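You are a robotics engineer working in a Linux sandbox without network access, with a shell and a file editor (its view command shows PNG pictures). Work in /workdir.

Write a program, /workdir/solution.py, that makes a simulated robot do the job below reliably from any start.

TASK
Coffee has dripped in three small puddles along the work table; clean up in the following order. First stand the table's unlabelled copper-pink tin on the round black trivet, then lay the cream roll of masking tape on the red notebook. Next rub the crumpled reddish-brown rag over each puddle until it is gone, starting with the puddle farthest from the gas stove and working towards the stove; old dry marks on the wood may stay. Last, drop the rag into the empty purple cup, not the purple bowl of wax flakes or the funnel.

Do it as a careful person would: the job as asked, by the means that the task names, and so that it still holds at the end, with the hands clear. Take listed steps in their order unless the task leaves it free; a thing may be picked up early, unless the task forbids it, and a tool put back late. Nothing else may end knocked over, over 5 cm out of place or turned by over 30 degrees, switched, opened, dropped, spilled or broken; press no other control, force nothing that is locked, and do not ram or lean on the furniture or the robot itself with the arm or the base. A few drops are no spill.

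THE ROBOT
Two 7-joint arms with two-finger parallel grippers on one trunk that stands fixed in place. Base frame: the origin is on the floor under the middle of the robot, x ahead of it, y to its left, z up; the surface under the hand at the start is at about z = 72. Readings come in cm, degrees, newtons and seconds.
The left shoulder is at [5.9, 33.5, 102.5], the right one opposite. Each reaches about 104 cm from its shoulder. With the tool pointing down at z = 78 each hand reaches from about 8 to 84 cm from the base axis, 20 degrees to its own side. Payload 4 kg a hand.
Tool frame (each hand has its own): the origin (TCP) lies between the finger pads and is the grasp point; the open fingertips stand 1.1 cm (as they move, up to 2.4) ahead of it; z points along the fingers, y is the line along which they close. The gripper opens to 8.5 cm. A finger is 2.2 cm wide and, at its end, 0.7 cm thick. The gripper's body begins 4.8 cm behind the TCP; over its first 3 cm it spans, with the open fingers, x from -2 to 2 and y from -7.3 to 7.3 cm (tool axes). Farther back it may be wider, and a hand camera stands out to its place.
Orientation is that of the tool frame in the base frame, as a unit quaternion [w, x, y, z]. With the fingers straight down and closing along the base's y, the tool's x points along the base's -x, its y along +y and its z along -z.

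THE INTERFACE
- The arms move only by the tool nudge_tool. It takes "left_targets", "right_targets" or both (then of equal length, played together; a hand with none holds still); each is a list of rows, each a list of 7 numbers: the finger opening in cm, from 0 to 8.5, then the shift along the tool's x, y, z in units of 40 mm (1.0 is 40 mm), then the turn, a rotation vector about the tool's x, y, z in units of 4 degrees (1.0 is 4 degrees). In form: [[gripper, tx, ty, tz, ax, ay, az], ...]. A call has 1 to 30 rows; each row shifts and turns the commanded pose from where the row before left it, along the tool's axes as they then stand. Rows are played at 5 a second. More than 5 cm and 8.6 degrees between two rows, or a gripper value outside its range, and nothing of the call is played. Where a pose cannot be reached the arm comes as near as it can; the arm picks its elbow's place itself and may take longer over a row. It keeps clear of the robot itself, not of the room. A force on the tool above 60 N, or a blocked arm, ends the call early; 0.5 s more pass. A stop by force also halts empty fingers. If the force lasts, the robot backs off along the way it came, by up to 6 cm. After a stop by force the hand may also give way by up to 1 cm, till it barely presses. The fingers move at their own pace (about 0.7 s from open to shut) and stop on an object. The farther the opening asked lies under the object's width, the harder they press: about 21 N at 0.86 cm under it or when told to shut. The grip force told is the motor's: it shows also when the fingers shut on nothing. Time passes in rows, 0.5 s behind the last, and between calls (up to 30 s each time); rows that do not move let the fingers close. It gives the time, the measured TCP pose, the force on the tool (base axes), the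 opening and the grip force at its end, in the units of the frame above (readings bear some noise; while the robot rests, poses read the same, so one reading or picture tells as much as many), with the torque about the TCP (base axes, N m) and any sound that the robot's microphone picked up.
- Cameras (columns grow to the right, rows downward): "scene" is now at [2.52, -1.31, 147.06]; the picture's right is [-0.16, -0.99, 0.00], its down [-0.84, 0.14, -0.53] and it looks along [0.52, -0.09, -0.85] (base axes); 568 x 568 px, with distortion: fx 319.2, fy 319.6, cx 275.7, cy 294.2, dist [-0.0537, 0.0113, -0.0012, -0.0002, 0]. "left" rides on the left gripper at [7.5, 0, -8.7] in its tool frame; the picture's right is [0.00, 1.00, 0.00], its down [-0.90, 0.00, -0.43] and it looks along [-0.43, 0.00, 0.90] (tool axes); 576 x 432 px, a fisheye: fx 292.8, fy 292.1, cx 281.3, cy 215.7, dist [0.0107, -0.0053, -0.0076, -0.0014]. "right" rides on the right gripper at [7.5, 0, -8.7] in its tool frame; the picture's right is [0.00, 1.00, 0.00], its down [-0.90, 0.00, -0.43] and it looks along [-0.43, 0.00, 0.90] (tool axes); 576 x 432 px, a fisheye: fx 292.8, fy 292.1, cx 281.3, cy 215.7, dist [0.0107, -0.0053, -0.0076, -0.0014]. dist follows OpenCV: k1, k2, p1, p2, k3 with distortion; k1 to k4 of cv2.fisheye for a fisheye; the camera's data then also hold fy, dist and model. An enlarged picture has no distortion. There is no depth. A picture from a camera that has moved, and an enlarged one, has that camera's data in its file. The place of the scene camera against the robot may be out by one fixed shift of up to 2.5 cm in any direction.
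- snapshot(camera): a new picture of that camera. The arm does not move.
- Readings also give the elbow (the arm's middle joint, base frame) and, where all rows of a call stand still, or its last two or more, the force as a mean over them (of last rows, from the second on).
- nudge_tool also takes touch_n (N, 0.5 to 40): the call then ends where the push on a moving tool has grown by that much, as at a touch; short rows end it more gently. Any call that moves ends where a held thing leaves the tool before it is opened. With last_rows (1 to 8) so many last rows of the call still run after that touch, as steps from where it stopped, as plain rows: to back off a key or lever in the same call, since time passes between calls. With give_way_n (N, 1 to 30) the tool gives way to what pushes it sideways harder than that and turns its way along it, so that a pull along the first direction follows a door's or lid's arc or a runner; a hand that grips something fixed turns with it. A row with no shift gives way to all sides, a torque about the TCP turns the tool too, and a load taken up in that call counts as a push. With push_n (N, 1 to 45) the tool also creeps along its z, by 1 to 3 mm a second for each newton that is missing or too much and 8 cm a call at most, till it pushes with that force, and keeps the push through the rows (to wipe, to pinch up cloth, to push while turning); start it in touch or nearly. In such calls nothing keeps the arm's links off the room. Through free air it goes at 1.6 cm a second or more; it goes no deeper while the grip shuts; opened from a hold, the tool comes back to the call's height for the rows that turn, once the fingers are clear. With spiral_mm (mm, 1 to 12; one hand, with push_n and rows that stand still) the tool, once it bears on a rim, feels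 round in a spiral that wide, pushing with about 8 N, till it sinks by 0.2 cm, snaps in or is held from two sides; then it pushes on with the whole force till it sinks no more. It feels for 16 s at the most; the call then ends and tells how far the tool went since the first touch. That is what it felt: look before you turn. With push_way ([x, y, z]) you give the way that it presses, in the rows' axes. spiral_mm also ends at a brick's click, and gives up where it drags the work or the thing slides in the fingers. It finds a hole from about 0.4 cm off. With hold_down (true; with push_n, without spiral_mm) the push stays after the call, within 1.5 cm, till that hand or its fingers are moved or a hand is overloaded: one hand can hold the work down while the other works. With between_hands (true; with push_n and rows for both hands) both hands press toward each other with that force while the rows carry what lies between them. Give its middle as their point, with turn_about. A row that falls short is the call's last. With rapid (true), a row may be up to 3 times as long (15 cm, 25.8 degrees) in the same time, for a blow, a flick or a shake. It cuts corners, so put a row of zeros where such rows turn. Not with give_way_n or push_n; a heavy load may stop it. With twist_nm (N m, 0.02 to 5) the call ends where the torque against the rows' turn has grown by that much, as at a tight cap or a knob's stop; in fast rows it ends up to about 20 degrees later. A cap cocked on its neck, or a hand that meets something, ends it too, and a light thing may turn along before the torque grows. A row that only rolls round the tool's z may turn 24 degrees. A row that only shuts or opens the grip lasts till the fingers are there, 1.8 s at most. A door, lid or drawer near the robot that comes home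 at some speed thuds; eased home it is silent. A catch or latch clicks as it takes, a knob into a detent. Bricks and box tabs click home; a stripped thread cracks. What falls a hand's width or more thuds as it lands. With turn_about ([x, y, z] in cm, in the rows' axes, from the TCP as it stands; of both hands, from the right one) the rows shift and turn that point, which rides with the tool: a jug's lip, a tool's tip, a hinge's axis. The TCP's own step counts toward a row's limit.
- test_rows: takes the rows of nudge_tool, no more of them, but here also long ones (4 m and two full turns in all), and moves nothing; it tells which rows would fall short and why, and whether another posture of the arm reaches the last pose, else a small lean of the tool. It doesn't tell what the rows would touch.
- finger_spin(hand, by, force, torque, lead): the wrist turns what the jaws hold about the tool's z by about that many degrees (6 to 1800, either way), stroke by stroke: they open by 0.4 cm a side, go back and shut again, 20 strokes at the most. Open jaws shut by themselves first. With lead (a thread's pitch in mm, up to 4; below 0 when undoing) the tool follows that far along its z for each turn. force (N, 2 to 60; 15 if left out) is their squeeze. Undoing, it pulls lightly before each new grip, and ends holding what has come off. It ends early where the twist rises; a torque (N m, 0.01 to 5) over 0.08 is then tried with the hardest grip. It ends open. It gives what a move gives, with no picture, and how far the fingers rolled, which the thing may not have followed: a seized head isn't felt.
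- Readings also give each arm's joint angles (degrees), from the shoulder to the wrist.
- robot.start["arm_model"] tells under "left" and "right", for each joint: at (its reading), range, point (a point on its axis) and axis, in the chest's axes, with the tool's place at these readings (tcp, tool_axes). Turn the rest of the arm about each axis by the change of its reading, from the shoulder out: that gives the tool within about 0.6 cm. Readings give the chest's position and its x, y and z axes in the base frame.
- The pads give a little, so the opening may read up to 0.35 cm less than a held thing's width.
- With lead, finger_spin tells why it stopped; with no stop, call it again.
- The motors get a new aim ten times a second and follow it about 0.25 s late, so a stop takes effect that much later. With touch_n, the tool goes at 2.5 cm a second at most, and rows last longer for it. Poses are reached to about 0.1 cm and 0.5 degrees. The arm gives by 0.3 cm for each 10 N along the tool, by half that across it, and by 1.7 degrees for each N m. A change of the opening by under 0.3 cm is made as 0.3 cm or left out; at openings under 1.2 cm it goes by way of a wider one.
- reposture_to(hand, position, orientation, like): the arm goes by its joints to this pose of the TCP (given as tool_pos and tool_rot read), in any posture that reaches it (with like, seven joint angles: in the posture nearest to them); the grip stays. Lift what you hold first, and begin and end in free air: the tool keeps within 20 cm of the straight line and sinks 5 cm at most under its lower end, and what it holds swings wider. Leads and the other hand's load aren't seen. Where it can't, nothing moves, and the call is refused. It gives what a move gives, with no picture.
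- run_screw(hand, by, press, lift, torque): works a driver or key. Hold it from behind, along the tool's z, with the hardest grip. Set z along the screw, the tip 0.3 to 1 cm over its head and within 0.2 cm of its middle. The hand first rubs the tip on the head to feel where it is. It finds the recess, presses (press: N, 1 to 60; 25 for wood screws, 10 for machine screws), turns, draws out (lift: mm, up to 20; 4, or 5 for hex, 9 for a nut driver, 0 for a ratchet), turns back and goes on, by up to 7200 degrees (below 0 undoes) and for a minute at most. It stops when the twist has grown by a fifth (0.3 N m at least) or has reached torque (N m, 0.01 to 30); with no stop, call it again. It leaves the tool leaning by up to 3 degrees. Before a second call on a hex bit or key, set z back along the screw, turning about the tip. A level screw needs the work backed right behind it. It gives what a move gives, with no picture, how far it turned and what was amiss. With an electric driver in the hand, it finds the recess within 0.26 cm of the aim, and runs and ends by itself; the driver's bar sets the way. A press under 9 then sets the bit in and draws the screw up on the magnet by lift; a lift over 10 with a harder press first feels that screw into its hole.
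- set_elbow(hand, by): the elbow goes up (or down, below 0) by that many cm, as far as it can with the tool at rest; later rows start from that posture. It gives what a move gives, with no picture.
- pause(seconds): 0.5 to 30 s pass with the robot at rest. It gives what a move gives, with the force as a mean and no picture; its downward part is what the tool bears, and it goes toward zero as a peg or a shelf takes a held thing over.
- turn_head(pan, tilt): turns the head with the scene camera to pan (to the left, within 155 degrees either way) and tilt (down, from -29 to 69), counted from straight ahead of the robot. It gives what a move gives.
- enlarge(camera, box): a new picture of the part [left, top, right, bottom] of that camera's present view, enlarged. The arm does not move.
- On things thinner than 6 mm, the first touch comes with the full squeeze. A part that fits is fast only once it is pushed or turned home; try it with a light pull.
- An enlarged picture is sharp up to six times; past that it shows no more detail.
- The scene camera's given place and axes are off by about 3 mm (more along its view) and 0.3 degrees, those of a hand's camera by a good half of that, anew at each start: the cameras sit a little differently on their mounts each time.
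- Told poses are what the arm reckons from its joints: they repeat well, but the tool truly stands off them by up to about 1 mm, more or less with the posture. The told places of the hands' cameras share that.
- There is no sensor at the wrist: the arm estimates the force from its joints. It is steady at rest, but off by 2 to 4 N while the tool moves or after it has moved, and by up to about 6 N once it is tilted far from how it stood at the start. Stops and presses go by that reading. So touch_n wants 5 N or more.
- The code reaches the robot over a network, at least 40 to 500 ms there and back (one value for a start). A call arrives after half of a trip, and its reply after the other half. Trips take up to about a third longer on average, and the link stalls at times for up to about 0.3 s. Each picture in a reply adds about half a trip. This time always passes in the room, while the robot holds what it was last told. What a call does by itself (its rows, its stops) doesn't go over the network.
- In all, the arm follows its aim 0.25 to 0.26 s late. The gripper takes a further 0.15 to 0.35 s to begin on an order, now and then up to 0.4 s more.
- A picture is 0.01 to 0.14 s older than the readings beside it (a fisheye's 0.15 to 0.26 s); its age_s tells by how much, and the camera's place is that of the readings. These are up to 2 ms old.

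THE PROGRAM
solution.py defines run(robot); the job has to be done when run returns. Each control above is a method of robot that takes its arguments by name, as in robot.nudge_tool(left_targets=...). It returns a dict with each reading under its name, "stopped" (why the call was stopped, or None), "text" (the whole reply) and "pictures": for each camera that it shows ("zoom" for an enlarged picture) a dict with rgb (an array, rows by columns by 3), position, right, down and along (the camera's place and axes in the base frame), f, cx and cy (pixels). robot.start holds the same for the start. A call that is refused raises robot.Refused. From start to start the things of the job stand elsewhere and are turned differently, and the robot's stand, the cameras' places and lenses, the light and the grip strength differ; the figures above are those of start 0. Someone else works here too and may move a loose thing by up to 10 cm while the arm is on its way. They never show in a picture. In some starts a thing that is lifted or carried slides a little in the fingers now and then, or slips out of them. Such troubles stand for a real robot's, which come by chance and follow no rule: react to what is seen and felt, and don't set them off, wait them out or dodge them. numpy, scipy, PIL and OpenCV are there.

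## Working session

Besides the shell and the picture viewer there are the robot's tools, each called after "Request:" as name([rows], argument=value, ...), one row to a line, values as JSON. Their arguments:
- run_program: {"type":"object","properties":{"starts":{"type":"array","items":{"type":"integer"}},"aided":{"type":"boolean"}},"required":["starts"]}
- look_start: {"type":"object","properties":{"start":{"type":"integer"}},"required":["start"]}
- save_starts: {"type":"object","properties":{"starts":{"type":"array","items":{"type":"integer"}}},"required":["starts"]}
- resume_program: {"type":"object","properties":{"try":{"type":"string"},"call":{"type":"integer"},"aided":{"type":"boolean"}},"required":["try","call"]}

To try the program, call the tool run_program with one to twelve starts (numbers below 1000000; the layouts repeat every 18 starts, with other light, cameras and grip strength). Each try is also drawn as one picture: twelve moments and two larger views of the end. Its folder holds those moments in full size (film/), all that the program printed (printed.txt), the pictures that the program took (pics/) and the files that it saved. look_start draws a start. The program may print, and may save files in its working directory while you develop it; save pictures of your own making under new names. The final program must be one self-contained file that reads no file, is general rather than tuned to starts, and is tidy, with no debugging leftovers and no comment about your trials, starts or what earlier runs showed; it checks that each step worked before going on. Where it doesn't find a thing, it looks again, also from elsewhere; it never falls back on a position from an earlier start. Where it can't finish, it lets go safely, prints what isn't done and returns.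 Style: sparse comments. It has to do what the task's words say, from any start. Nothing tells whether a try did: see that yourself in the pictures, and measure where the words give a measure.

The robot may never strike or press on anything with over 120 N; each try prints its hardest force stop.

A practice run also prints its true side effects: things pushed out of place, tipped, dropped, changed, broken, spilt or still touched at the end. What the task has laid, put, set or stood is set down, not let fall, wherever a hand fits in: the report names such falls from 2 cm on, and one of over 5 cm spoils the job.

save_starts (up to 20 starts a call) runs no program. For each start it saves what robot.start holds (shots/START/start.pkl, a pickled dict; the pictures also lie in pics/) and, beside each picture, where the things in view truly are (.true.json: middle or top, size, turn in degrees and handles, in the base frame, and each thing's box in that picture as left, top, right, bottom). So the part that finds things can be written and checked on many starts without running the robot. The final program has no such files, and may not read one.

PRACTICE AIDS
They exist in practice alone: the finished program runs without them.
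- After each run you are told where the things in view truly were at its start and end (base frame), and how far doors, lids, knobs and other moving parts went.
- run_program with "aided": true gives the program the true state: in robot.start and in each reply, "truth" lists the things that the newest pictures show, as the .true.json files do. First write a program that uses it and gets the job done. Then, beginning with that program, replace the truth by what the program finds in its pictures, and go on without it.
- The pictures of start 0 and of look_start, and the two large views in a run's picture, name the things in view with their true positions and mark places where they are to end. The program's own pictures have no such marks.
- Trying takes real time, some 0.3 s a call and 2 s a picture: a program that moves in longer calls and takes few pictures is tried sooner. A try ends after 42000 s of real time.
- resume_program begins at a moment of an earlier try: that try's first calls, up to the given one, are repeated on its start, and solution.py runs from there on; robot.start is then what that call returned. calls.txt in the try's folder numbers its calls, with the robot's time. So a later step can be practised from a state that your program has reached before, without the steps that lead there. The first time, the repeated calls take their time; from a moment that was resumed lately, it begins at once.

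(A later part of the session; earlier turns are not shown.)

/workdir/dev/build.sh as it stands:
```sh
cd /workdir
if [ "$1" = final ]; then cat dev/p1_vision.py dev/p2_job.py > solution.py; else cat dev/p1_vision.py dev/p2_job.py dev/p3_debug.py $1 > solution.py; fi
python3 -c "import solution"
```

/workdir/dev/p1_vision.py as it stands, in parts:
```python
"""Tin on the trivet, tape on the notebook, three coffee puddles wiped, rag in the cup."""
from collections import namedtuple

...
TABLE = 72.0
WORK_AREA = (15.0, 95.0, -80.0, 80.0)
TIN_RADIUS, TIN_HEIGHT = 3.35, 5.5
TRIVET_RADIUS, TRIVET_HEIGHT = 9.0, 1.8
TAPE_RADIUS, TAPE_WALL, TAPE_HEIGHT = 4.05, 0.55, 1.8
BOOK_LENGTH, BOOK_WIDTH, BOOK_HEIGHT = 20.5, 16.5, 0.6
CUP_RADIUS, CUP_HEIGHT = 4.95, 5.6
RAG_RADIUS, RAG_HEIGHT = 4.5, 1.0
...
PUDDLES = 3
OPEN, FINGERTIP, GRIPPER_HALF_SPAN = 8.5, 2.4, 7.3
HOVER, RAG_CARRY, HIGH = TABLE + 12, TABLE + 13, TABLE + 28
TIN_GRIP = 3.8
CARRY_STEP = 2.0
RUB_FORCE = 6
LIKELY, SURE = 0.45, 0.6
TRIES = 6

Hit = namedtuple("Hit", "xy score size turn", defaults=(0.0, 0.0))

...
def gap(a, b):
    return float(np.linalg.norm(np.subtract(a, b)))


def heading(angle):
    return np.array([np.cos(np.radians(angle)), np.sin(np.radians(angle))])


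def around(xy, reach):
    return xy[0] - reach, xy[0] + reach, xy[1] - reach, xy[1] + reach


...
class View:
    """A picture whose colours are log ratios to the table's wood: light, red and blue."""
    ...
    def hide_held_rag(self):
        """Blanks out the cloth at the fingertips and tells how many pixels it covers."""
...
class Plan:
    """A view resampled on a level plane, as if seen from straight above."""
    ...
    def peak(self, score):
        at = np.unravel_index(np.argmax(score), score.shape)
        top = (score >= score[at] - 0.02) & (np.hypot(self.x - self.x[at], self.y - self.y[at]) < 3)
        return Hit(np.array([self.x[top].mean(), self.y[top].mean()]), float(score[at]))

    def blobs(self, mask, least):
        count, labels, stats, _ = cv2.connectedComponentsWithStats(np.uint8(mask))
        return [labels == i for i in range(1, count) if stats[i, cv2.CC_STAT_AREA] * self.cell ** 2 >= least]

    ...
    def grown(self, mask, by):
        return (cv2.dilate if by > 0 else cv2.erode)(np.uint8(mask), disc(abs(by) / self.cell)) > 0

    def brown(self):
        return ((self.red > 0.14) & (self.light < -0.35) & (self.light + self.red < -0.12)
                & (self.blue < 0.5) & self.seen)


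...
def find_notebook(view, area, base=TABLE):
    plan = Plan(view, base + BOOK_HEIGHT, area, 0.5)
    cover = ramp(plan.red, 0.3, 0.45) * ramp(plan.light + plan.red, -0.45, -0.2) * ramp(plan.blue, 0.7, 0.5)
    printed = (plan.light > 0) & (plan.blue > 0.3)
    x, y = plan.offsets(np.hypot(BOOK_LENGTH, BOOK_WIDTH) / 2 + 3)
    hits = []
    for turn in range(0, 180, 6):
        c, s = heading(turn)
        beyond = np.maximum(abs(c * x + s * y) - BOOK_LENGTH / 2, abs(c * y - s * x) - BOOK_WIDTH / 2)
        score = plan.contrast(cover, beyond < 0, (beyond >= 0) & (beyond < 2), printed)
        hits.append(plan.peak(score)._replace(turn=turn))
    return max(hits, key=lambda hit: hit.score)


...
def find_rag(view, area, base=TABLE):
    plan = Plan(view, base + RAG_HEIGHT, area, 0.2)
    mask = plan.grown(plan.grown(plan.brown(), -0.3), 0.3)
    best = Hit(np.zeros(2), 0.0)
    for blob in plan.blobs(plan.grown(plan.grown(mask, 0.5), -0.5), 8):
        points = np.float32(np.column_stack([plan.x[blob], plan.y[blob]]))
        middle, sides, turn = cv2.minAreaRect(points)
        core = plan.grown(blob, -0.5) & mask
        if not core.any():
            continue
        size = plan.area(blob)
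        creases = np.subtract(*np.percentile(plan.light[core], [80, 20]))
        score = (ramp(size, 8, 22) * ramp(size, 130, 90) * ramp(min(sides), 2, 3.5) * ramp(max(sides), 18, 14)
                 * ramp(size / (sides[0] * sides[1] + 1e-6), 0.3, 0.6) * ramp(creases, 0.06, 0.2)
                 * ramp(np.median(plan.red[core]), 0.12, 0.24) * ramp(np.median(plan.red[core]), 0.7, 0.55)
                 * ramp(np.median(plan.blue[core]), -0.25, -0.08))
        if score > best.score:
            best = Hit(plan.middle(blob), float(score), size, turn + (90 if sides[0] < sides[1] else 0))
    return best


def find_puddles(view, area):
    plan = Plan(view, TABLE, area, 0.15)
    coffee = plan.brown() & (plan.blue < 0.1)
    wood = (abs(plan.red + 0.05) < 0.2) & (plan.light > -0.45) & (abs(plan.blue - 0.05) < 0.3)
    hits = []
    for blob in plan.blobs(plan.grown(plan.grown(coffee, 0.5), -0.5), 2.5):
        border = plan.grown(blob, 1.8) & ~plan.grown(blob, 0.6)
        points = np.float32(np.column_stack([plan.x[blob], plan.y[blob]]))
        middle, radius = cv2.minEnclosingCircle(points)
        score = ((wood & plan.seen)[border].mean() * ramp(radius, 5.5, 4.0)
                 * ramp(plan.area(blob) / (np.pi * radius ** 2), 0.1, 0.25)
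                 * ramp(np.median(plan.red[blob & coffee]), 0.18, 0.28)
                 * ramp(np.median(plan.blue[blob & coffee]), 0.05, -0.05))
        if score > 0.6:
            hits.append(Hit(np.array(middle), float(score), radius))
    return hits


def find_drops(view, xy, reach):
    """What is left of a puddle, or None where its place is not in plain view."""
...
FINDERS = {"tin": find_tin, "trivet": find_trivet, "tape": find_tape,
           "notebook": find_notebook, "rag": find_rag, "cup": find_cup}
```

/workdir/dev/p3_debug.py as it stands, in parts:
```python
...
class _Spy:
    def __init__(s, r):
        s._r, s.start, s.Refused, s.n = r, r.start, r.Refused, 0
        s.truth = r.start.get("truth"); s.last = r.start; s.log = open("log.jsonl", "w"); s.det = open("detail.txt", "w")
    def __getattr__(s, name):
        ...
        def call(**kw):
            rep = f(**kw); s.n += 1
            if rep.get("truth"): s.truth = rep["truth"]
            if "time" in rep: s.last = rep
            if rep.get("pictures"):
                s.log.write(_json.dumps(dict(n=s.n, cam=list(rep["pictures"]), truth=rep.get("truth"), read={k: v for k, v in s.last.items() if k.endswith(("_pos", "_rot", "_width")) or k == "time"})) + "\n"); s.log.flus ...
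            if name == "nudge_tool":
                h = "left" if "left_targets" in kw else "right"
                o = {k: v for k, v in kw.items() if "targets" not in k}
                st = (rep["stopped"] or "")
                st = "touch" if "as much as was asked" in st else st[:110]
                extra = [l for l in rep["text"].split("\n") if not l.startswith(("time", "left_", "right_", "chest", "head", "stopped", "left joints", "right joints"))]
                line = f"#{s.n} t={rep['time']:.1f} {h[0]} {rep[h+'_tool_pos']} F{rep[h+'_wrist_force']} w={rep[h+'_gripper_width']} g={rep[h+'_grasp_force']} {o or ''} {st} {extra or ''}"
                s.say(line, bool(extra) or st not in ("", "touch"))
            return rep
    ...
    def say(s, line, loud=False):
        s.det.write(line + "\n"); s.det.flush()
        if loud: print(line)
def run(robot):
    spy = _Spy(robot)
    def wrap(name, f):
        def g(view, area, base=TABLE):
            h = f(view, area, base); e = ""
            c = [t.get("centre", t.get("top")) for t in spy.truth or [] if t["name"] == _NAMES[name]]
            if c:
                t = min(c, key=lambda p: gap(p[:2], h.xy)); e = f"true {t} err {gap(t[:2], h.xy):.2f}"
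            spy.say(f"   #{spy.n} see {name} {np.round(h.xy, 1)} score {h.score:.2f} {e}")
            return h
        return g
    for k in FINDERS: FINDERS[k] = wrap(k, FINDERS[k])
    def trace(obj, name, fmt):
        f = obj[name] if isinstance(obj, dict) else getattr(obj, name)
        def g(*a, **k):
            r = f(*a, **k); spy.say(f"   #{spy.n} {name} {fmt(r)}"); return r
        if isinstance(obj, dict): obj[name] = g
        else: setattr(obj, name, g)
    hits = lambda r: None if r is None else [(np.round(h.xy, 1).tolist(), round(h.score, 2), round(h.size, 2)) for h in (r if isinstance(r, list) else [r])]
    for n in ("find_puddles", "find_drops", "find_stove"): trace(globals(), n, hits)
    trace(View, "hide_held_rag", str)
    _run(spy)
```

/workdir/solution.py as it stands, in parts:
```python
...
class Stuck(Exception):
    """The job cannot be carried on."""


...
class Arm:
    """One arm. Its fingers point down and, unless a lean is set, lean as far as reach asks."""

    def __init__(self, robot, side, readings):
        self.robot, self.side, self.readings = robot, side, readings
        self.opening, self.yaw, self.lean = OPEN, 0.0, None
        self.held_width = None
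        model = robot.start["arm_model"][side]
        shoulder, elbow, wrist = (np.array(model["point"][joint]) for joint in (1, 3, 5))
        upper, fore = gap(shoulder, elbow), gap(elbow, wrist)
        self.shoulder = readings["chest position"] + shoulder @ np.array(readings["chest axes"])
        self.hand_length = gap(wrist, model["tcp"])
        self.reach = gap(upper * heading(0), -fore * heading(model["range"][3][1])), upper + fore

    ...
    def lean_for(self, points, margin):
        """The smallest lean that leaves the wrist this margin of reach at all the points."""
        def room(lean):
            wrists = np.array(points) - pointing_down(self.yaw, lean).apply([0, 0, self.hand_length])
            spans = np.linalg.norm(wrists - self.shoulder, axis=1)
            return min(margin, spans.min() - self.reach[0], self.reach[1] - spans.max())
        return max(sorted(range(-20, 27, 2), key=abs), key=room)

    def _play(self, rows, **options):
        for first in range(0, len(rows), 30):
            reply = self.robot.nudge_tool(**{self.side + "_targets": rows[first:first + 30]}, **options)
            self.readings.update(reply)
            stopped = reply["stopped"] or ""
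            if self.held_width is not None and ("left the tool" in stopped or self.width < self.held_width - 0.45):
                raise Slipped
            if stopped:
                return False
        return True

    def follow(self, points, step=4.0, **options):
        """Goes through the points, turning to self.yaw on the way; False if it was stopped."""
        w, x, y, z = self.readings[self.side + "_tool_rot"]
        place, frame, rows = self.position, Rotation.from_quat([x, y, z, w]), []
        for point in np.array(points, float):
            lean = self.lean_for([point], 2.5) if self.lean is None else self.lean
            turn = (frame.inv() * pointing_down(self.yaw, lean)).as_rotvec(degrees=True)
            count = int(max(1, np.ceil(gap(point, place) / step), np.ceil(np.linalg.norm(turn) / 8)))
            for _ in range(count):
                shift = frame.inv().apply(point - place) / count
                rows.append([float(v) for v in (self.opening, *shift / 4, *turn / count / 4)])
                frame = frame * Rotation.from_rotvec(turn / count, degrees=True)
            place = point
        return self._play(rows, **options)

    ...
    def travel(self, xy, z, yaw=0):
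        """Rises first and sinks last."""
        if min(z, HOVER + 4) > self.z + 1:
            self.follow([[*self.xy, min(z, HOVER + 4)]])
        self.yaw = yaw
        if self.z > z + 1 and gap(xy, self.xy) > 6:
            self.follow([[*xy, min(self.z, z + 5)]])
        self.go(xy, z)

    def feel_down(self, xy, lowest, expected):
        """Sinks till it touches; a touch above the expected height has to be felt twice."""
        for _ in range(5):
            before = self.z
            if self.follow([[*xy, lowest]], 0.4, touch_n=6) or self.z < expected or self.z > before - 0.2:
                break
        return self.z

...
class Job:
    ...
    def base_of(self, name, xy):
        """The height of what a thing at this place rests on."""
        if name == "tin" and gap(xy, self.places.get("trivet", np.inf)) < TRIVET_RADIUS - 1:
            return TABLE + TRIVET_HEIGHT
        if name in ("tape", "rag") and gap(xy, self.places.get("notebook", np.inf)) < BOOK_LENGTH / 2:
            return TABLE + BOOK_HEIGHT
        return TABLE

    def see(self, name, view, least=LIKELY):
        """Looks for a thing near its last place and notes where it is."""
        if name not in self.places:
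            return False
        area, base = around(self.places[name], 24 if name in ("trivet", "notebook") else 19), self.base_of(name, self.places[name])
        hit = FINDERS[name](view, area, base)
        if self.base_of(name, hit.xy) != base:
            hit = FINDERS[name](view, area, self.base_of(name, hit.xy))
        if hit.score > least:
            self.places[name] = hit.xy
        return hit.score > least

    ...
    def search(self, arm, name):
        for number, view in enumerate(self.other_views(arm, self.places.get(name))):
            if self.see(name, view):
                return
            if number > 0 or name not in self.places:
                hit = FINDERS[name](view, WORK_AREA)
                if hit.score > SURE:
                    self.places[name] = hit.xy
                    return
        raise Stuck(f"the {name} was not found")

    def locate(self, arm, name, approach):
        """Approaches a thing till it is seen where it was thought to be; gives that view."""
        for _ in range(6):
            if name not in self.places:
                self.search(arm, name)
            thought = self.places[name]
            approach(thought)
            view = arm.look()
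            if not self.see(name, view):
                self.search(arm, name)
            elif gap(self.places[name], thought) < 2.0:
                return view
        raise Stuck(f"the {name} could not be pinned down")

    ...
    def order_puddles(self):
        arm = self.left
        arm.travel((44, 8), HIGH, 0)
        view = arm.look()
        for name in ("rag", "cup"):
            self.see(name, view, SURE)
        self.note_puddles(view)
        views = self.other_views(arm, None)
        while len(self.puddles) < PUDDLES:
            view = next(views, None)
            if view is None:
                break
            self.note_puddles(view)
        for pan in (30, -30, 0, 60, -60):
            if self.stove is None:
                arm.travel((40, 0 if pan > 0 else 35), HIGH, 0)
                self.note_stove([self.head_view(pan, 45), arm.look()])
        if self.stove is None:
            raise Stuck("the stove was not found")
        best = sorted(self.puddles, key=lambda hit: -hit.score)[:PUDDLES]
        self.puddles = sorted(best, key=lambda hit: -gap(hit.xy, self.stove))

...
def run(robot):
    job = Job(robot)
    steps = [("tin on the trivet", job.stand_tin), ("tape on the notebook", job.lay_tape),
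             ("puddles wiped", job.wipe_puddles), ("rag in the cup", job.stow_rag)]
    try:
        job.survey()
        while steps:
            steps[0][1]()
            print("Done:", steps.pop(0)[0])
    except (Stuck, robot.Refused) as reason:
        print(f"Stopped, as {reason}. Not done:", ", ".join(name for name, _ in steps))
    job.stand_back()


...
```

View /workdir/dev/m.png

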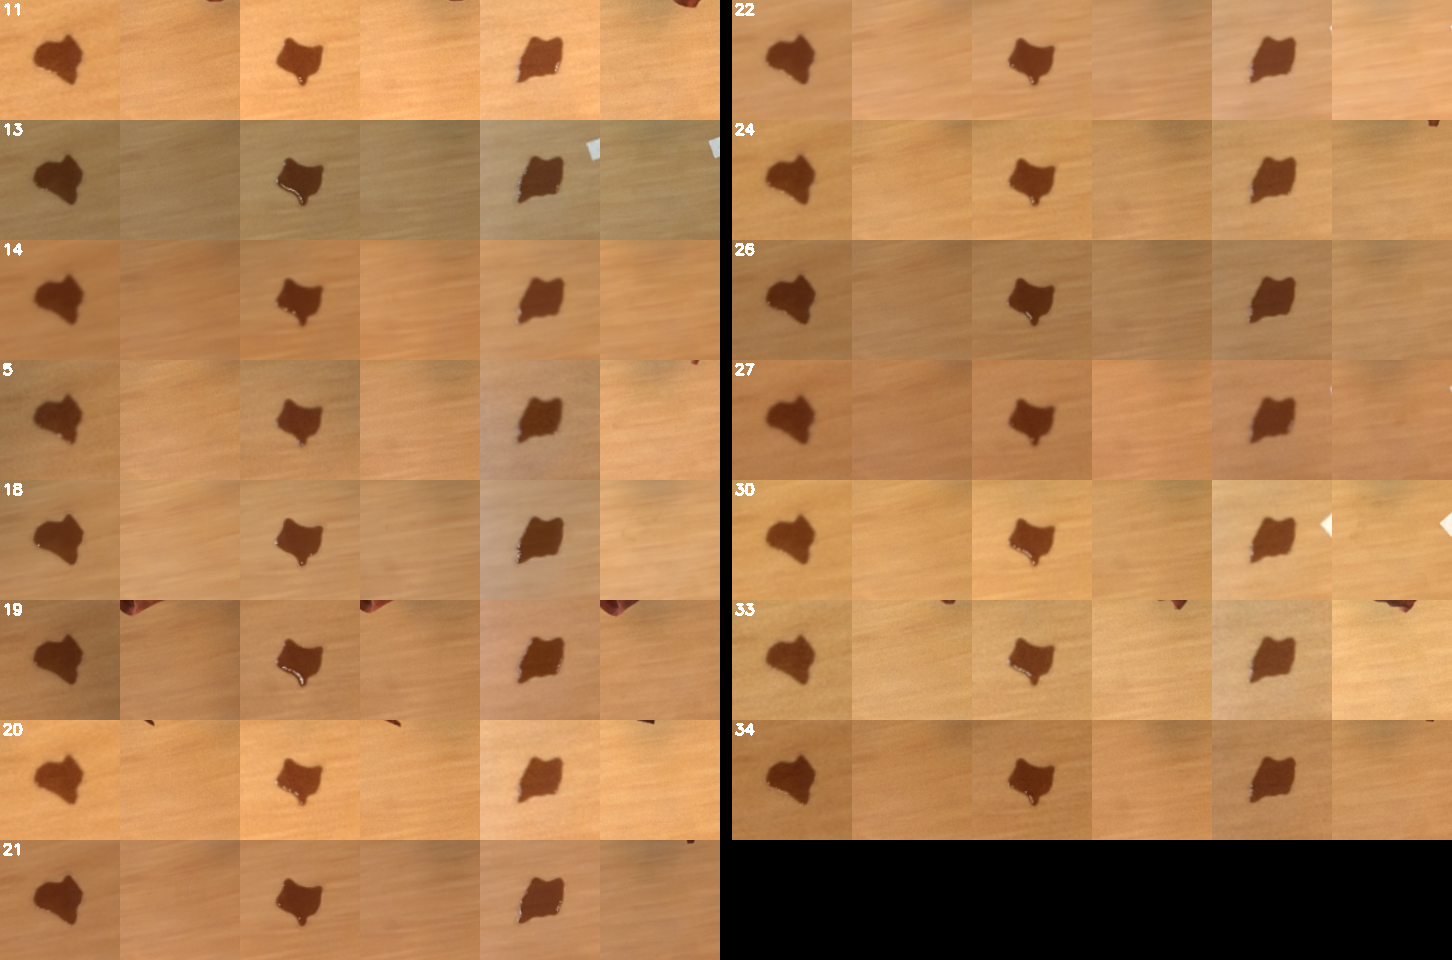

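```bash
cd /workdir; grep -h -i "left the" runs/00*/printed.txt | cut -c1-300 | head -3; cp dev/p2_job.py dev/p2_job_v1.py; cp dev/p1_vision.py dev/p1_vision_v1.py
python3 - <<'E'
s=open('dev/p1_vision.py').read()
s=s.replace('''HOVER, RAG_CARRY, HIGH = TABLE + 12, TABLE + 13, TABLE + 28
TIN_GRIP = 3.8
CARRY_STEP = 2.0
RUB_FORCE = 6
LIKELY, SURE = 0.45, 0.6
TRIES = 6
''','''HOVER, RAG_CARRY, HIGH = TABLE + 12, TABLE + 15, TABLE + 28
REST_PLACES = {"left": (44, 36), "right": (44, -40)}
REST_POSTURE = [-30, 30, -65, 88, 27, 80, 146]
TIN_GRIP, CARRY_CLEARANCE = 3.8, 2.2
TOUCH_FORCE, RUB_FORCE = 6, 6
LIKELY, SURE = 0.45, 0.6
TRIES = 10
''')
s=s.replace("        middle, sides, turn = cv2.minAreaRect(points)\n","        _, sides, _ = cv2.minAreaRect(points)\n")
s=s.replace("best = Hit(plan.middle(blob), float(score), size, turn + (90 if sides[0] < sides[1] else 0))","best = Hit(plan.middle(blob), float(score), size)")
s=s.replace('Hit = namedtuple("Hit", "xy score size turn", defaults=(0.0, 0.0))','Hit = namedtuple("Hit", "xy score size", defaults=(0.0,))')
s=s.replace("hits.append(plan.peak(score)._replace(turn=turn))","hits.append(plan.peak(score))")
s=s.replace('''def find_puddles(view, area):''','''def lies_in_cup(view, xy):
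    plan = Plan(view, TABLE + CUP_HEIGHT, around(xy, 12), 0.2)
    radius = np.hypot(plan.x - xy[0], plan.y - xy[1])
    cloth = [blob for blob in plan.blobs(plan.grown(plan.grown(plan.brown(), -0.2), 0.2), 1)
             if (blob & (radius < CUP_RADIUS - 0.7)).any()]
    inside = sum(plan.area(blob & (radius < CUP_RADIUS)) for blob in cloth)
    over_rim = sum(plan.area(blob & (radius > CUP_RADIUS)) for blob in cloth)
    return inside > 3 and over_rim < 0.15 * inside


def find_puddles(view, area):''')
open('dev/p1_vision.py','w').write(s)
E
cat > dev/p2_job.py <<'E'


class Mishap(Exception):
    """An attempt went wrong and may be made again."""


class Stuck(Exception):
    """The job cannot be carried on."""


def pointing_down(yaw, lean):
    return Rotation.from_euler("ZY", [yaw, 180 - lean], degrees=True)


def distance_to_segment(point, a, b):
    along = np.clip(np.dot(point - a, b - a) / max(np.dot(b - a, b - a), 1e-9), 0, 1)
    return gap(point, a + along * (b - a))


def route(start, goal, radius, avoid):
    """A way with one bend that passes clear of the (place, radius, weight) things."""
    def cost(bend):
        legs = (start, bend), (bend, goal)
        return sum(gap(*leg) for leg in legs) + sum(
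            weight * max(0.0, size + radius - min(distance_to_segment(xy, *leg) for leg in legs))
            for xy, size, weight in avoid)
    xs, ys = np.linspace(np.minimum(start, goal) - 3, np.maximum(start, goal) + 3, 9).T
    bends = [(start + goal) / 2] + [np.array([x, y]) for x in xs for y in ys]
    return [min(bends, key=cost), goal]


class Arm:
    """One arm. Its fingers point down and, unless a lean is set, lean as far as reach asks."""

    def __init__(self, robot, side, readings):
        self.robot, self.side, self.readings = robot, side, readings
        self.opening, self.yaw, self.lean = OPEN, 0, None
        self.held_width = None
        model = robot.start["arm_model"][side]
        shoulder, elbow, wrist = (np.array(model["point"][joint]) for joint in (1, 3, 5))
        upper, fore = gap(shoulder, elbow), gap(elbow, wrist)
        self.shoulder = readings["chest position"] + shoulder @ np.array(readings["chest axes"])
        self.hand_length = gap(wrist, model["tcp"])
        self.reach = gap(upper * heading(0), -fore * heading(model["range"][3][1])), upper + fore

    @property
    def position(self):
        return np.array(self.readings[self.side + "_tool_pos"], float)

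    @property
    def xy(self):
        return self.position[:2]

    @property
    def z(self):
        return self.position[2]

    @property
    def width(self):
        return self.readings[self.side + "_gripper_width"]

    @property
    def holding(self):
        return self.held_width is not None

    def look(self):
        return View(self.robot.snapshot(camera=self.side)["pictures"][self.side])

    def lean_for(self, points, margin):
        """The smallest lean that leaves the wrist this margin of reach at all the points."""
        def room(lean):
            wrists = np.array(points) - pointing_down(self.yaw, lean).apply([0, 0, self.hand_length])
            spans = np.linalg.norm(wrists - self.shoulder, axis=1)
            return min(margin, spans.min() - self.reach[0], self.reach[1] - spans.max())
        return max(sorted(range(-20, 27, 2), key=abs), key=room)

    def _play(self, rows, **options):
        for first in range(0, len(rows), 30):
            reply = self.robot.nudge_tool(**{self.side + "_targets": rows[first:first + 30]}, **options)
            self.readings.update(reply)
            stopped = reply["stopped"] or ""
            if self.holding and ("left the tool" in stopped or self.width < self.held_width - 0.45):
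                self.held_width = None
                raise Mishap("it slipped out of the fingers")
            if stopped:
                return False
        return True

    def follow(self, points, step=4.0, **options):
        """Goes through the points, turning to self.yaw on the way; False if it was stopped."""
        w, x, y, z = self.readings[self.side + "_tool_rot"]
        place, frame, rows = self.position, Rotation.from_quat([x, y, z, w]), []
        for point in np.array(points, float):
            lean = self.lean_for([point], 2.5) if self.lean is None else self.lean
            turn = (frame.inv() * pointing_down(self.yaw, lean)).as_rotvec(degrees=True)
            count = int(max(1, np.ceil(gap(point, place) / step), np.ceil(np.linalg.norm(turn) / 8)))
            for _ in range(count):
                shift = frame.inv().apply(point - place) / count
                rows.append([float(v) for v in (self.opening, *shift / 4, *turn / count / 4)])
                frame = frame * Rotation.from_rotvec(turn / count, degrees=True)
            place = point
        return self._play(rows, **options)

    def go(self, xy, z, step=4.0):
        goal = [*xy, z]
        if self.follow([goal], step) and gap(self.position, goal) > 0.4:
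            self.follow([goal], step)

    def travel(self, xy, z, yaw=0):
        """Rises first and sinks last."""
        if min(z, HOVER + 4) > self.z + 1:
            self.follow([[*self.xy, min(z, HOVER + 4)]])
        self.yaw = yaw
        if self.z > z + 1 and gap(xy, self.xy) > 6:
            self.follow([[*xy, min(self.z, z + 5)]])
        self.go(xy, z)

    def carry(self, way, z, step):
        if abs(self.z - z) > 0.5:
            self.go(self.xy, z, step)
        self.follow([[*xy, z] for xy in way], step)
        if gap(self.xy, way[-1]) > 3.0:
            raise Mishap("the arm fell short")

    def feel_down(self, xy, lowest, expected):
        """Sinks till it touches; a touch above the expected height has to be felt twice."""
        for _ in range(5):
            before = self.z
            untouched = self.follow([[*xy, lowest]], 0.4, touch_n=TOUCH_FORCE)
            if untouched or self.z < expected or self.z > before - 0.2:
                break
        return self.z

    def set_jaws(self, opening):
        self.opening, self.held_width = opening, None
        self._play([[opening, 0, 0, 0, 0, 0, 0]] * 2)

    def grip(self, opening, least, most):
        self.set_jaws(opening)
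        if not least <= self.width <= most:
            raise Mishap("the grip missed it")
        self.held_width = self.width

    def let_go(self):
        self.set_jaws(min(max(self.width, 0) + 3, OPEN))
        self.go(self.xy, max(self.z, HOVER), 2.5)
        self.opening, self.lean = OPEN, None

    def rest(self):
        """Sets down what it still holds and parks, with all its joints far from their ends."""
        if self.holding:
            with suppress(Mishap):
                self.feel_down(self.xy, TABLE + 1.2, TABLE + FINGERTIP + 0.5)
        if self.opening < OPEN or self.z < HOVER - 1:
            self.let_go()
        place = REST_PLACES[self.side]
        if self.z < HIGH - 3:
            self.travel(place, HIGH)
        for detour in (place, (50, place[1] / 2), place):
            try:
                self.readings.update(self.robot.reposture_to(
                    hand=self.side, position=[*place, HIGH], orientation=[0, 0, 1, 0], like=REST_POSTURE))
                break
            except self.robot.Refused:
                self.travel(detour, HIGH + 6)
        self.yaw, self.lean = 0, None


class Job:
    def __init__(self, robot):
        self.robot = robot
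        readings = dict(robot.start)
        self.left, self.right = Arm(robot, "left", readings), Arm(robot, "right", readings)
        self.places, self.puddles, self.stove = {}, [], None

    # Finding things

    def survey(self):
        views = [View(picture) for picture in self.robot.start["pictures"].values()]
        for name, find in FINDERS.items():
            hit = max((find(view, WORK_AREA) for view in views), key=lambda hit: hit.score)
            if hit.score > SURE:
                self.places[name] = hit.xy
        self.note_stove(views)

    def note_stove(self, views):
        hit = max(map(find_stove, views), key=lambda hit: hit.score)
        if hit.score > SURE:
            self.stove = hit.xy

    def head_view(self, pan, tilt=55):
        self.robot.turn_head(pan=pan, tilt=tilt)
        return View(self.robot.snapshot(camera="scene")["pictures"]["scene"])

    def near(self, name, xy, distance):
        return name in self.places and gap(self.places[name], xy) < distance

    def base_of(self, name, xy):
        """The height of what a thing at this place rests on."""
        if name in ("tin", "rag") and self.near("trivet", xy, TRIVET_RADIUS - 1):
            return TABLE + TRIVET_HEIGHT
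        if name in ("tape", "rag") and self.near("notebook", xy, BOOK_LENGTH / 2):
            return TABLE + BOOK_HEIGHT
        return TABLE

    def see(self, name, view, least=LIKELY):
        """Looks for a thing near its last place and notes where it is."""
        if name not in self.places:
            return False
        area = around(self.places[name], 24 if name in ("trivet", "notebook") else 19)
        base = self.base_of(name, self.places[name])
        hit = FINDERS[name](view, area, base)
        if self.base_of(name, hit.xy) != base:
            hit = FINDERS[name](view, area, self.base_of(name, hit.xy))
        if hit.score > least:
            self.places[name] = hit.xy
        return hit.score > least

    def other_views(self, arm, xy):
        yield self.head_view(0 if xy is None else float(np.degrees(np.arctan2(xy[1], xy[0]))))
        if xy is not None:
            arm.travel(xy, HOVER + 10)
            yield arm.look()
        side = 1 if arm is self.left else -1
        for x, y in ((40, 30), (40, 0), (58, 0), (58, 35), (35, 55)):
            arm.travel((x, side * y), HIGH)
            yield arm.look()
            yield self.head_view(-20 * side if y else 20 * side)

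    def search(self, arm, name):
        for number, view in enumerate(self.other_views(arm, self.places.get(name))):
            if self.see(name, view):
                return
            if number > 0 or name not in self.places:
                hit = FINDERS[name](view, WORK_AREA)
                if hit.score > SURE:
                    self.places[name] = hit.xy
                    return
        raise Stuck(f"the {name} was not found")

    def locate(self, arm, name, approach):
        """Approaches a thing till it is seen where it was thought to be; gives that view."""
        for _ in range(6):
            if name not in self.places:
                self.search(arm, name)
            thought = self.places[name]
            approach(thought)
            view = arm.look()
            if not self.see(name, view):
                self.search(arm, name)
            elif self.near(name, thought, 2.0):
                return view
        raise Stuck(f"the {name} could not be pinned down")

    def hover(self, arm, name, z=HOVER):
        return self.locate(arm, name, lambda xy: arm.travel(xy, z))

    # Handling things

    def clear_yaw(self, xy, margin=0.0):
        """A yaw at which the gripper's wide side stays off the cup and the tin."""
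        def room(yaw):
            half = GRIPPER_HALF_SPAN * heading(yaw + 90)
            return min([3.5] + [distance_to_segment(self.places[name], xy - half, xy + half) - radius - margin
                                for name, radius in (("cup", CUP_RADIUS), ("tin", TIN_RADIUS))
                                if name in self.places])
        return max((0, 20, -20, 45, 70, 90, 120), key=room)

    def put_on(self, arm, name, support, offset, resting):
        """Carries the held thing, which is offset from the tool, low to its support."""
        def bring(xy):
            avoid = [(self.places[other], size, weight) for other, size, weight in
                     (("cup", CUP_RADIUS + 3, 50), ("rag", RAG_RADIUS, 4), ("tape", TAPE_RADIUS, 4))
                     if other in self.places and other != name]
            way = route(arm.xy + offset, xy, TAPE_RADIUS, avoid)
            arm.carry([point - offset for point in way], resting + CARRY_CLEARANCE, 2.0)
        self.locate(arm, support, bring)
        arm.go(self.places[support] - offset, arm.z, 1.5)
        arm.feel_down(self.places[support] - offset, resting - 1.0, resting + 0.3)
        self.places[name] = arm.xy + offset
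        arm.let_go()

    def repeat(self, arm, name, done, attempt):
        for _ in range(TRIES):
            try:
                if done():
                    return
                attempt()
            except Mishap as reason:
                print(f"Going for the {name} again, as {reason}.")
                self.places[name] = arm.xy
                arm.rest()
        if not done():
            raise Stuck(f"too many attempts with the {name} went wrong")

    # The tin and the tape

    def rests_on(self, name, support, view):
        return self.see(support, view) and self.near(support, self.places[name], 3.8)

    def tin_stands(self):
        view = self.hover(self.right, "tin", HOVER + 2)
        return self.near("trivet", self.places["tin"], 15) and self.rests_on("tin", "trivet", view)

    def move_tin(self):
        arm, xy = self.right, self.places["tin"]
        base = self.base_of("tin", xy)
        height = base + TIN_GRIP
        arm.lean = arm.lean_for([[*place, TABLE + 6] for place in (xy, self.places.get("trivet", xy))], 6)
        arm.go(xy, base + TIN_HEIGHT + 2.5, 2.5)
        if arm.feel_down(xy, height, height + 0.4) > height + 0.9:
            raise Mishap("a finger came down on it")
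        arm.grip(2 * TIN_RADIUS - 1.1, 2 * TIN_RADIUS - 0.4, 2 * TIN_RADIUS + 0.4)
        self.put_on(arm, "tin", "trivet", np.zeros(2), arm.z - base + TABLE + TRIVET_HEIGHT)

    def stand_tin(self):
        self.repeat(self.right, "tin", self.tin_stands, self.move_tin)
        self.right.rest()

    def tape_lies(self):
        view = self.hover(self.left, "tape")
        self.see("cup", view, SURE)
        return self.near("notebook", self.places["tape"], 15) and self.rests_on("tape", "notebook", view)

    def move_tape(self):
        arm, middle = self.left, self.places["tape"]
        base = self.base_of("tape", middle)
        yaw = self.clear_yaw(middle, TAPE_RADIUS)
        offset = -(TAPE_RADIUS - TAPE_WALL / 2) * heading(yaw + 90)
        wall, goal = middle - offset, self.places.get("notebook", middle) - offset
        arm.opening, arm.yaw = 3.5, yaw
        arm.lean = arm.lean_for([[*wall, TABLE + 10], [*goal, TABLE + 10]], 6)
        arm.travel(wall, base + 9, yaw)
        arm.go(wall, base + TAPE_HEIGHT + FINGERTIP + 0.7, 2.0)
        if arm.feel_down(wall, base + 1.2, base + FINGERTIP + 0.4) > base + FINGERTIP + 0.9:
            raise Mishap("a finger came down on it")
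        arm.go(wall, arm.z + 0.4)
        arm.grip(0, 0.3, 1.2)
        self.put_on(arm, "tape", "notebook", offset, arm.z - base + TABLE + BOOK_HEIGHT)

    def lay_tape(self):
        self.repeat(self.left, "tape", self.tape_lies, self.move_tape)

    # The puddles

    def note_puddles(self, view):
        lookalikes = ("trivet", TRIVET_RADIUS + 1), ("cup", CUP_RADIUS + 1), ("rag", 3)
        for hit in find_puddles(view, WORK_AREA):
            if (not any(self.near(name, hit.xy, size) for name, size in lookalikes)
                    and all(gap(hit.xy, other.xy) > 5 for other in self.puddles)):
                self.puddles.append(hit)

    def order_puddles(self):
        arm = self.left
        arm.travel((44, 8), HIGH)
        view = arm.look()
        for name in ("rag", "cup"):
            self.see(name, view, SURE)
        for view in chain([view], self.other_views(arm, None)):
            self.note_puddles(view)
            if len(self.puddles) >= PUDDLES:
                break
        for pan in (30, -30, 0, 60, -60):
            if self.stove is None:
                arm.travel((40, 0 if pan > 0 else 35), HIGH)
                self.note_stove([self.head_view(pan, 45), arm.look()])
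        if self.stove is None:
            raise Stuck("the stove was not found")
        best = sorted(self.puddles, key=lambda hit: -hit.score)[:PUDDLES]
        self.puddles = sorted(best, key=lambda hit: -gap(hit.xy, self.stove))

    def take_rag(self):
        arm = self.left
        if arm.holding:
            return
        self.see("cup", self.hover(arm, "rag"), SURE)
        xy, arm.opening = self.places["rag"], 5.0
        base = self.base_of("rag", xy)
        if self.near("cup", xy, CUP_RADIUS + 2):
            cup = self.places["cup"]
            off = max(gap(xy, cup), 0.01)
            xy = cup + (xy - cup) / off * (CUP_RADIUS + 2 if off > CUP_RADIUS else min(off, 0.8))
            arm.opening = 5.0 if off > CUP_RADIUS else 4.0
        arm.travel(xy, HOVER - 2, self.clear_yaw(xy))
        if not self.near("cup", xy, CUP_RADIUS + 4):
            arm.go(xy, base + 5.0, 2.0)
        if arm.feel_down(xy, base + 1.2, base + FINGERTIP + 0.4) > base + FINGERTIP + 2.5:
            raise Mishap("the fingers met something on the way down")
        arm.go(xy, arm.z + 0.7)
        arm.grip(0, -1.0, 2.5)
        arm.go(xy, RAG_CARRY, 2.0)

    def rag_view(self):
        view = self.left.look()
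        if view.hide_held_rag() < 800:
            self.left.held_width = None
            raise Mishap("it is not in the fingers")
        return view

    def carry_rag(self, xy, z=RAG_CARRY):
        later = [(hit.xy, hit.size, 5) for hit in self.puddles[1:]]
        self.left.carry(route(self.left.xy, xy, RAG_RADIUS, later), z, 3.0)

    def drops_left(self, puddle):
        for ahead, z in ((6.5, RAG_CARRY), (9, RAG_CARRY + 5), (4, RAG_CARRY + 9)):
            self.carry_rag(puddle.xy + ahead * heading(self.left.yaw), z)
            view = self.rag_view()
            self.see("cup", view, SURE)
            drops = find_drops(view, puddle.xy, puddle.size + 2.0)
            if drops is not None:
                return drops
        raise Mishap("the puddle's place could not be seen")

    def rub(self, xy, radius):
        arm = self.left
        arm.go(xy, TABLE + FINGERTIP + 2.0, 2.5)
        z = arm.feel_down(xy, TABLE + 1.2, TABLE + FINGERTIP + 0.8)
        if z < TABLE + FINGERTIP + 1.5:
            turns = np.linspace(0, 720, 27)[1:]
            radii = radius * np.minimum(1, np.minimum(turns, 750 - turns) / 110)
            arm.follow([[*(xy + r * heading(turn)), z] for r, turn in zip(radii, turns)], 1.5, push_n=RUB_FORCE)
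        arm.go(arm.xy, RAG_CARRY, 2.5)

    def wipe(self, puddle):
        """Rubs at least twice, and on till no drop is seen."""
        xy, radius = puddle.xy, float(np.clip(puddle.size - 0.7, 1.5, 3.0))
        for passes in range(1, 5):
            self.left.yaw = self.clear_yaw(xy, radius)
            self.carry_rag(xy)
            if passes == 1:
                self.rag_view()
            self.rub(xy, radius)
            drops = self.drops_left(puddle)
            if not drops and passes > 1:
                return
            xy = max(drops, key=lambda hit: hit.size).xy if drops else puddle.xy
        self.carry_rag(puddle.xy)
        raise Mishap("this hold on it left drops behind")

    def wipe_the_rest(self):
        self.take_rag()
        while self.puddles:
            self.wipe(self.puddles[0])
            self.puddles.pop(0)

    def wipe_puddles(self):
        self.order_puddles()
        found = len(self.puddles)
        self.repeat(self.left, "rag", lambda: not self.puddles, self.wipe_the_rest)
        if found < PUDDLES:
            raise Stuck(f"only {found} of the puddles were found")

    # The cup

    def rag_in_cup(self):
        arm = self.left
        return not arm.holding and lies_in_cup(self.hover(arm, "cup", HOVER + 6), self.places["cup"])

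    def drop_rag(self):
        arm = self.left
        self.take_rag()
        self.locate(arm, "cup", lambda xy: self.carry_rag(xy, RAG_CARRY + 4))
        self.rag_view()
        xy = self.places["cup"]
        arm.go(xy, arm.z - 1, 1.5)
        arm.go(xy, TABLE + CUP_HEIGHT + FINGERTIP + 2.0, 1.5)
        arm.feel_down(xy, TABLE + FINGERTIP + 2.0, TABLE + FINGERTIP + 2.5)
        self.places["rag"] = xy
        arm.let_go()

    def stow_rag(self):
        self.repeat(self.left, "rag", self.rag_in_cup, self.drop_rag)

    # The end

    def stand_back(self):
        for arm in (self.left, self.right):
            arm.rest()

    def look_over(self):
        """Goes back to the tin or the tape if it is no longer seen in its place."""
        self.stand_back()
        view = self.head_view(-15)
        for name, support, step in ("tin", "trivet", self.stand_tin), ("tape", "notebook", self.lay_tape):
            if not (self.see(name, view) and self.rests_on(name, support, view)):
                step()


def run(robot):
    job = Job(robot)
    steps = [("tin on the trivet", job.stand_tin), ("tape on the notebook", job.lay_tape),
             ("puddles wiped", job.wipe_puddles), ("rag in the cup", job.stow_rag),
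             ("last check", job.look_over)]
    try:
        job.survey()
        job.stand_back()
        while steps:
            steps[0][1]()
            print("Done:", steps.pop(0)[0])
    except (Stuck, robot.Refused) as reason:
        print(f"Stopped, as {reason}. Not done:", ", ".join(name for name, _ in steps))
    with suppress(robot.Refused):
        job.stand_back()
E
sed -i 's/^from collections import namedtuple$/from collections import namedtuple\nfrom contextlib import suppress\nfrom itertools import chain/' dev/p1_vision.py
python3 - <<'E'
s=open('/workdir/dev/p3_debug.py').read()
s=s.replace('''            if name == "nudge_tool":
                h = "left" if "left_targets" in kw else "right"
                o = {k: v for k, v in kw.items() if "targets" not in k}''','''            if name in ("nudge_tool", "reposture_to"):
                h = kw.get("hand") or ("left" if "left_targets" in kw else "right")
                o = "REST" if "hand" in kw else {k: v for k, v in kw.items() if "targets" not in k}''')
s=s.replace('''g={rep[h+'_grasp_force']} {o or ''}''','''g={rep[h+'_grasp_force']} q={[int(v) for v in rep[h+'_joint angles']]} {o or ''}''')
s=s.replace('''        if loud: print(line)''','''        if loud and s.loud < 5: s.loud += 1; print(line[:260])''').replace("s.truth = r.start.get","s.loud = 0; s.truth = r.start.get")
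s=s.replace('''    trace(View, "hide_held_rag", str)''','''    trace(View, "hide_held_rag", str); trace(globals(), "lies_in_cup", str)''')
open('/workdir/dev/p3_debug.py','w').write(s)
E
bash dev/build.sh; awk 'length>115' solution.py | head -20 | cut -c1-80
```

```text
t=10.0 right [35.75, -22.7, 79.32] F [-0.3, 0.2, 0.7] w 5.62 g 1.9 stopped in row 7 (right hand): the held thing left the tool; the commanded pose is now the measured one []
_NAMES = {"tin": "empty tin", "trivet": "trivet", "tape": "masking tape roll", "
        s.loud = 0; s.truth = r.start.get("truth"); s.last = r.start; s.log = op
                s.log.write(_json.dumps(dict(n=s.n, cam=list(rep["pictures"]), t
                extra = [l for l in rep["text"].split("\n") if not l.startswith(
                line = f"#{s.n} t={rep['time']:.1f} {h[0]} {rep[h+'_tool_pos']} 
    hits = lambda r: None if r is None else [(np.round(h.xy, 1).tolist(), round(
```

```bash
cd /workdir; python3 - <<'E'
s=open('dev/p2_job.py').read()
def rep(a,b):
    global s
    assert s.count(a)==1,(a,s.count(a)); s=s.replace(a,b)
rep("        self.held_width = None\n        model","        self.shut, self.held_width = False, None\n        model")
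rep('''        self.set_jaws(opening)
        if not least''','''        self.set_jaws(opening)
        self.shut = True
        if not least''')
rep('''        self.set_jaws(min(max(self.width, 0) + 3, OPEN))
        self.go(self.xy, max(self.z, HOVER), 2.5)
        self.opening, self.lean = OPEN, None
''','''        if self.shut:
            self.set_jaws(min(self.width + 3.2, OPEN))
        if self.z < HOVER - 0.5:
            self.go(self.xy, HOVER, 2.5)
        self.shut, self.opening, self.lean = False, OPEN, None
''')
rep('''        if self.opening < OPEN or self.z < HOVER - 1:
            self.let_go()
''','''        self.let_go()
''')
rep('''        for detour in (place, (50, place[1] / 2), place):
            try:
''','''        for height in (HIGH + 8, HIGH):
            with suppress(self.robot.Refused):
''')
rep('''                break
            except self.robot.Refused:
                self.travel(detour, HIGH + 6)
        self.yaw, self.lean = 0, None
''','''                break
            self.travel(place, height)
        self.yaw = 0
''')
rep('''        return self.see(support, view) and self.near(support, self.places[name], 3.8)
''','''        xy = self.places[name]
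        least = LIKELY if self.near(support, xy, 8) else SURE
        return self.see(support, view, least) and self.near(support, xy, 3.8)
''')
rep('''        view = self.hover(self.right, "tin", HOVER + 2)
        return self.near("trivet", self.places["tin"], 15) and self.rests_on("tin", "trivet", view)
''','''        return self.rests_on("tin", "trivet", self.hover(self.right, "tin", HOVER + 2))
''')
rep('''self.near("notebook", self.places["tape"], 15) and self.rests_on''','''self.rests_on''')
rep("arm.go(xy, arm.z - 1, 1.5)","arm.go(xy, arm.z, 1.5)")
open('dev/p2_job.py','w').write(s)
E
bash dev/build.sh
```

```text
(no output)
```

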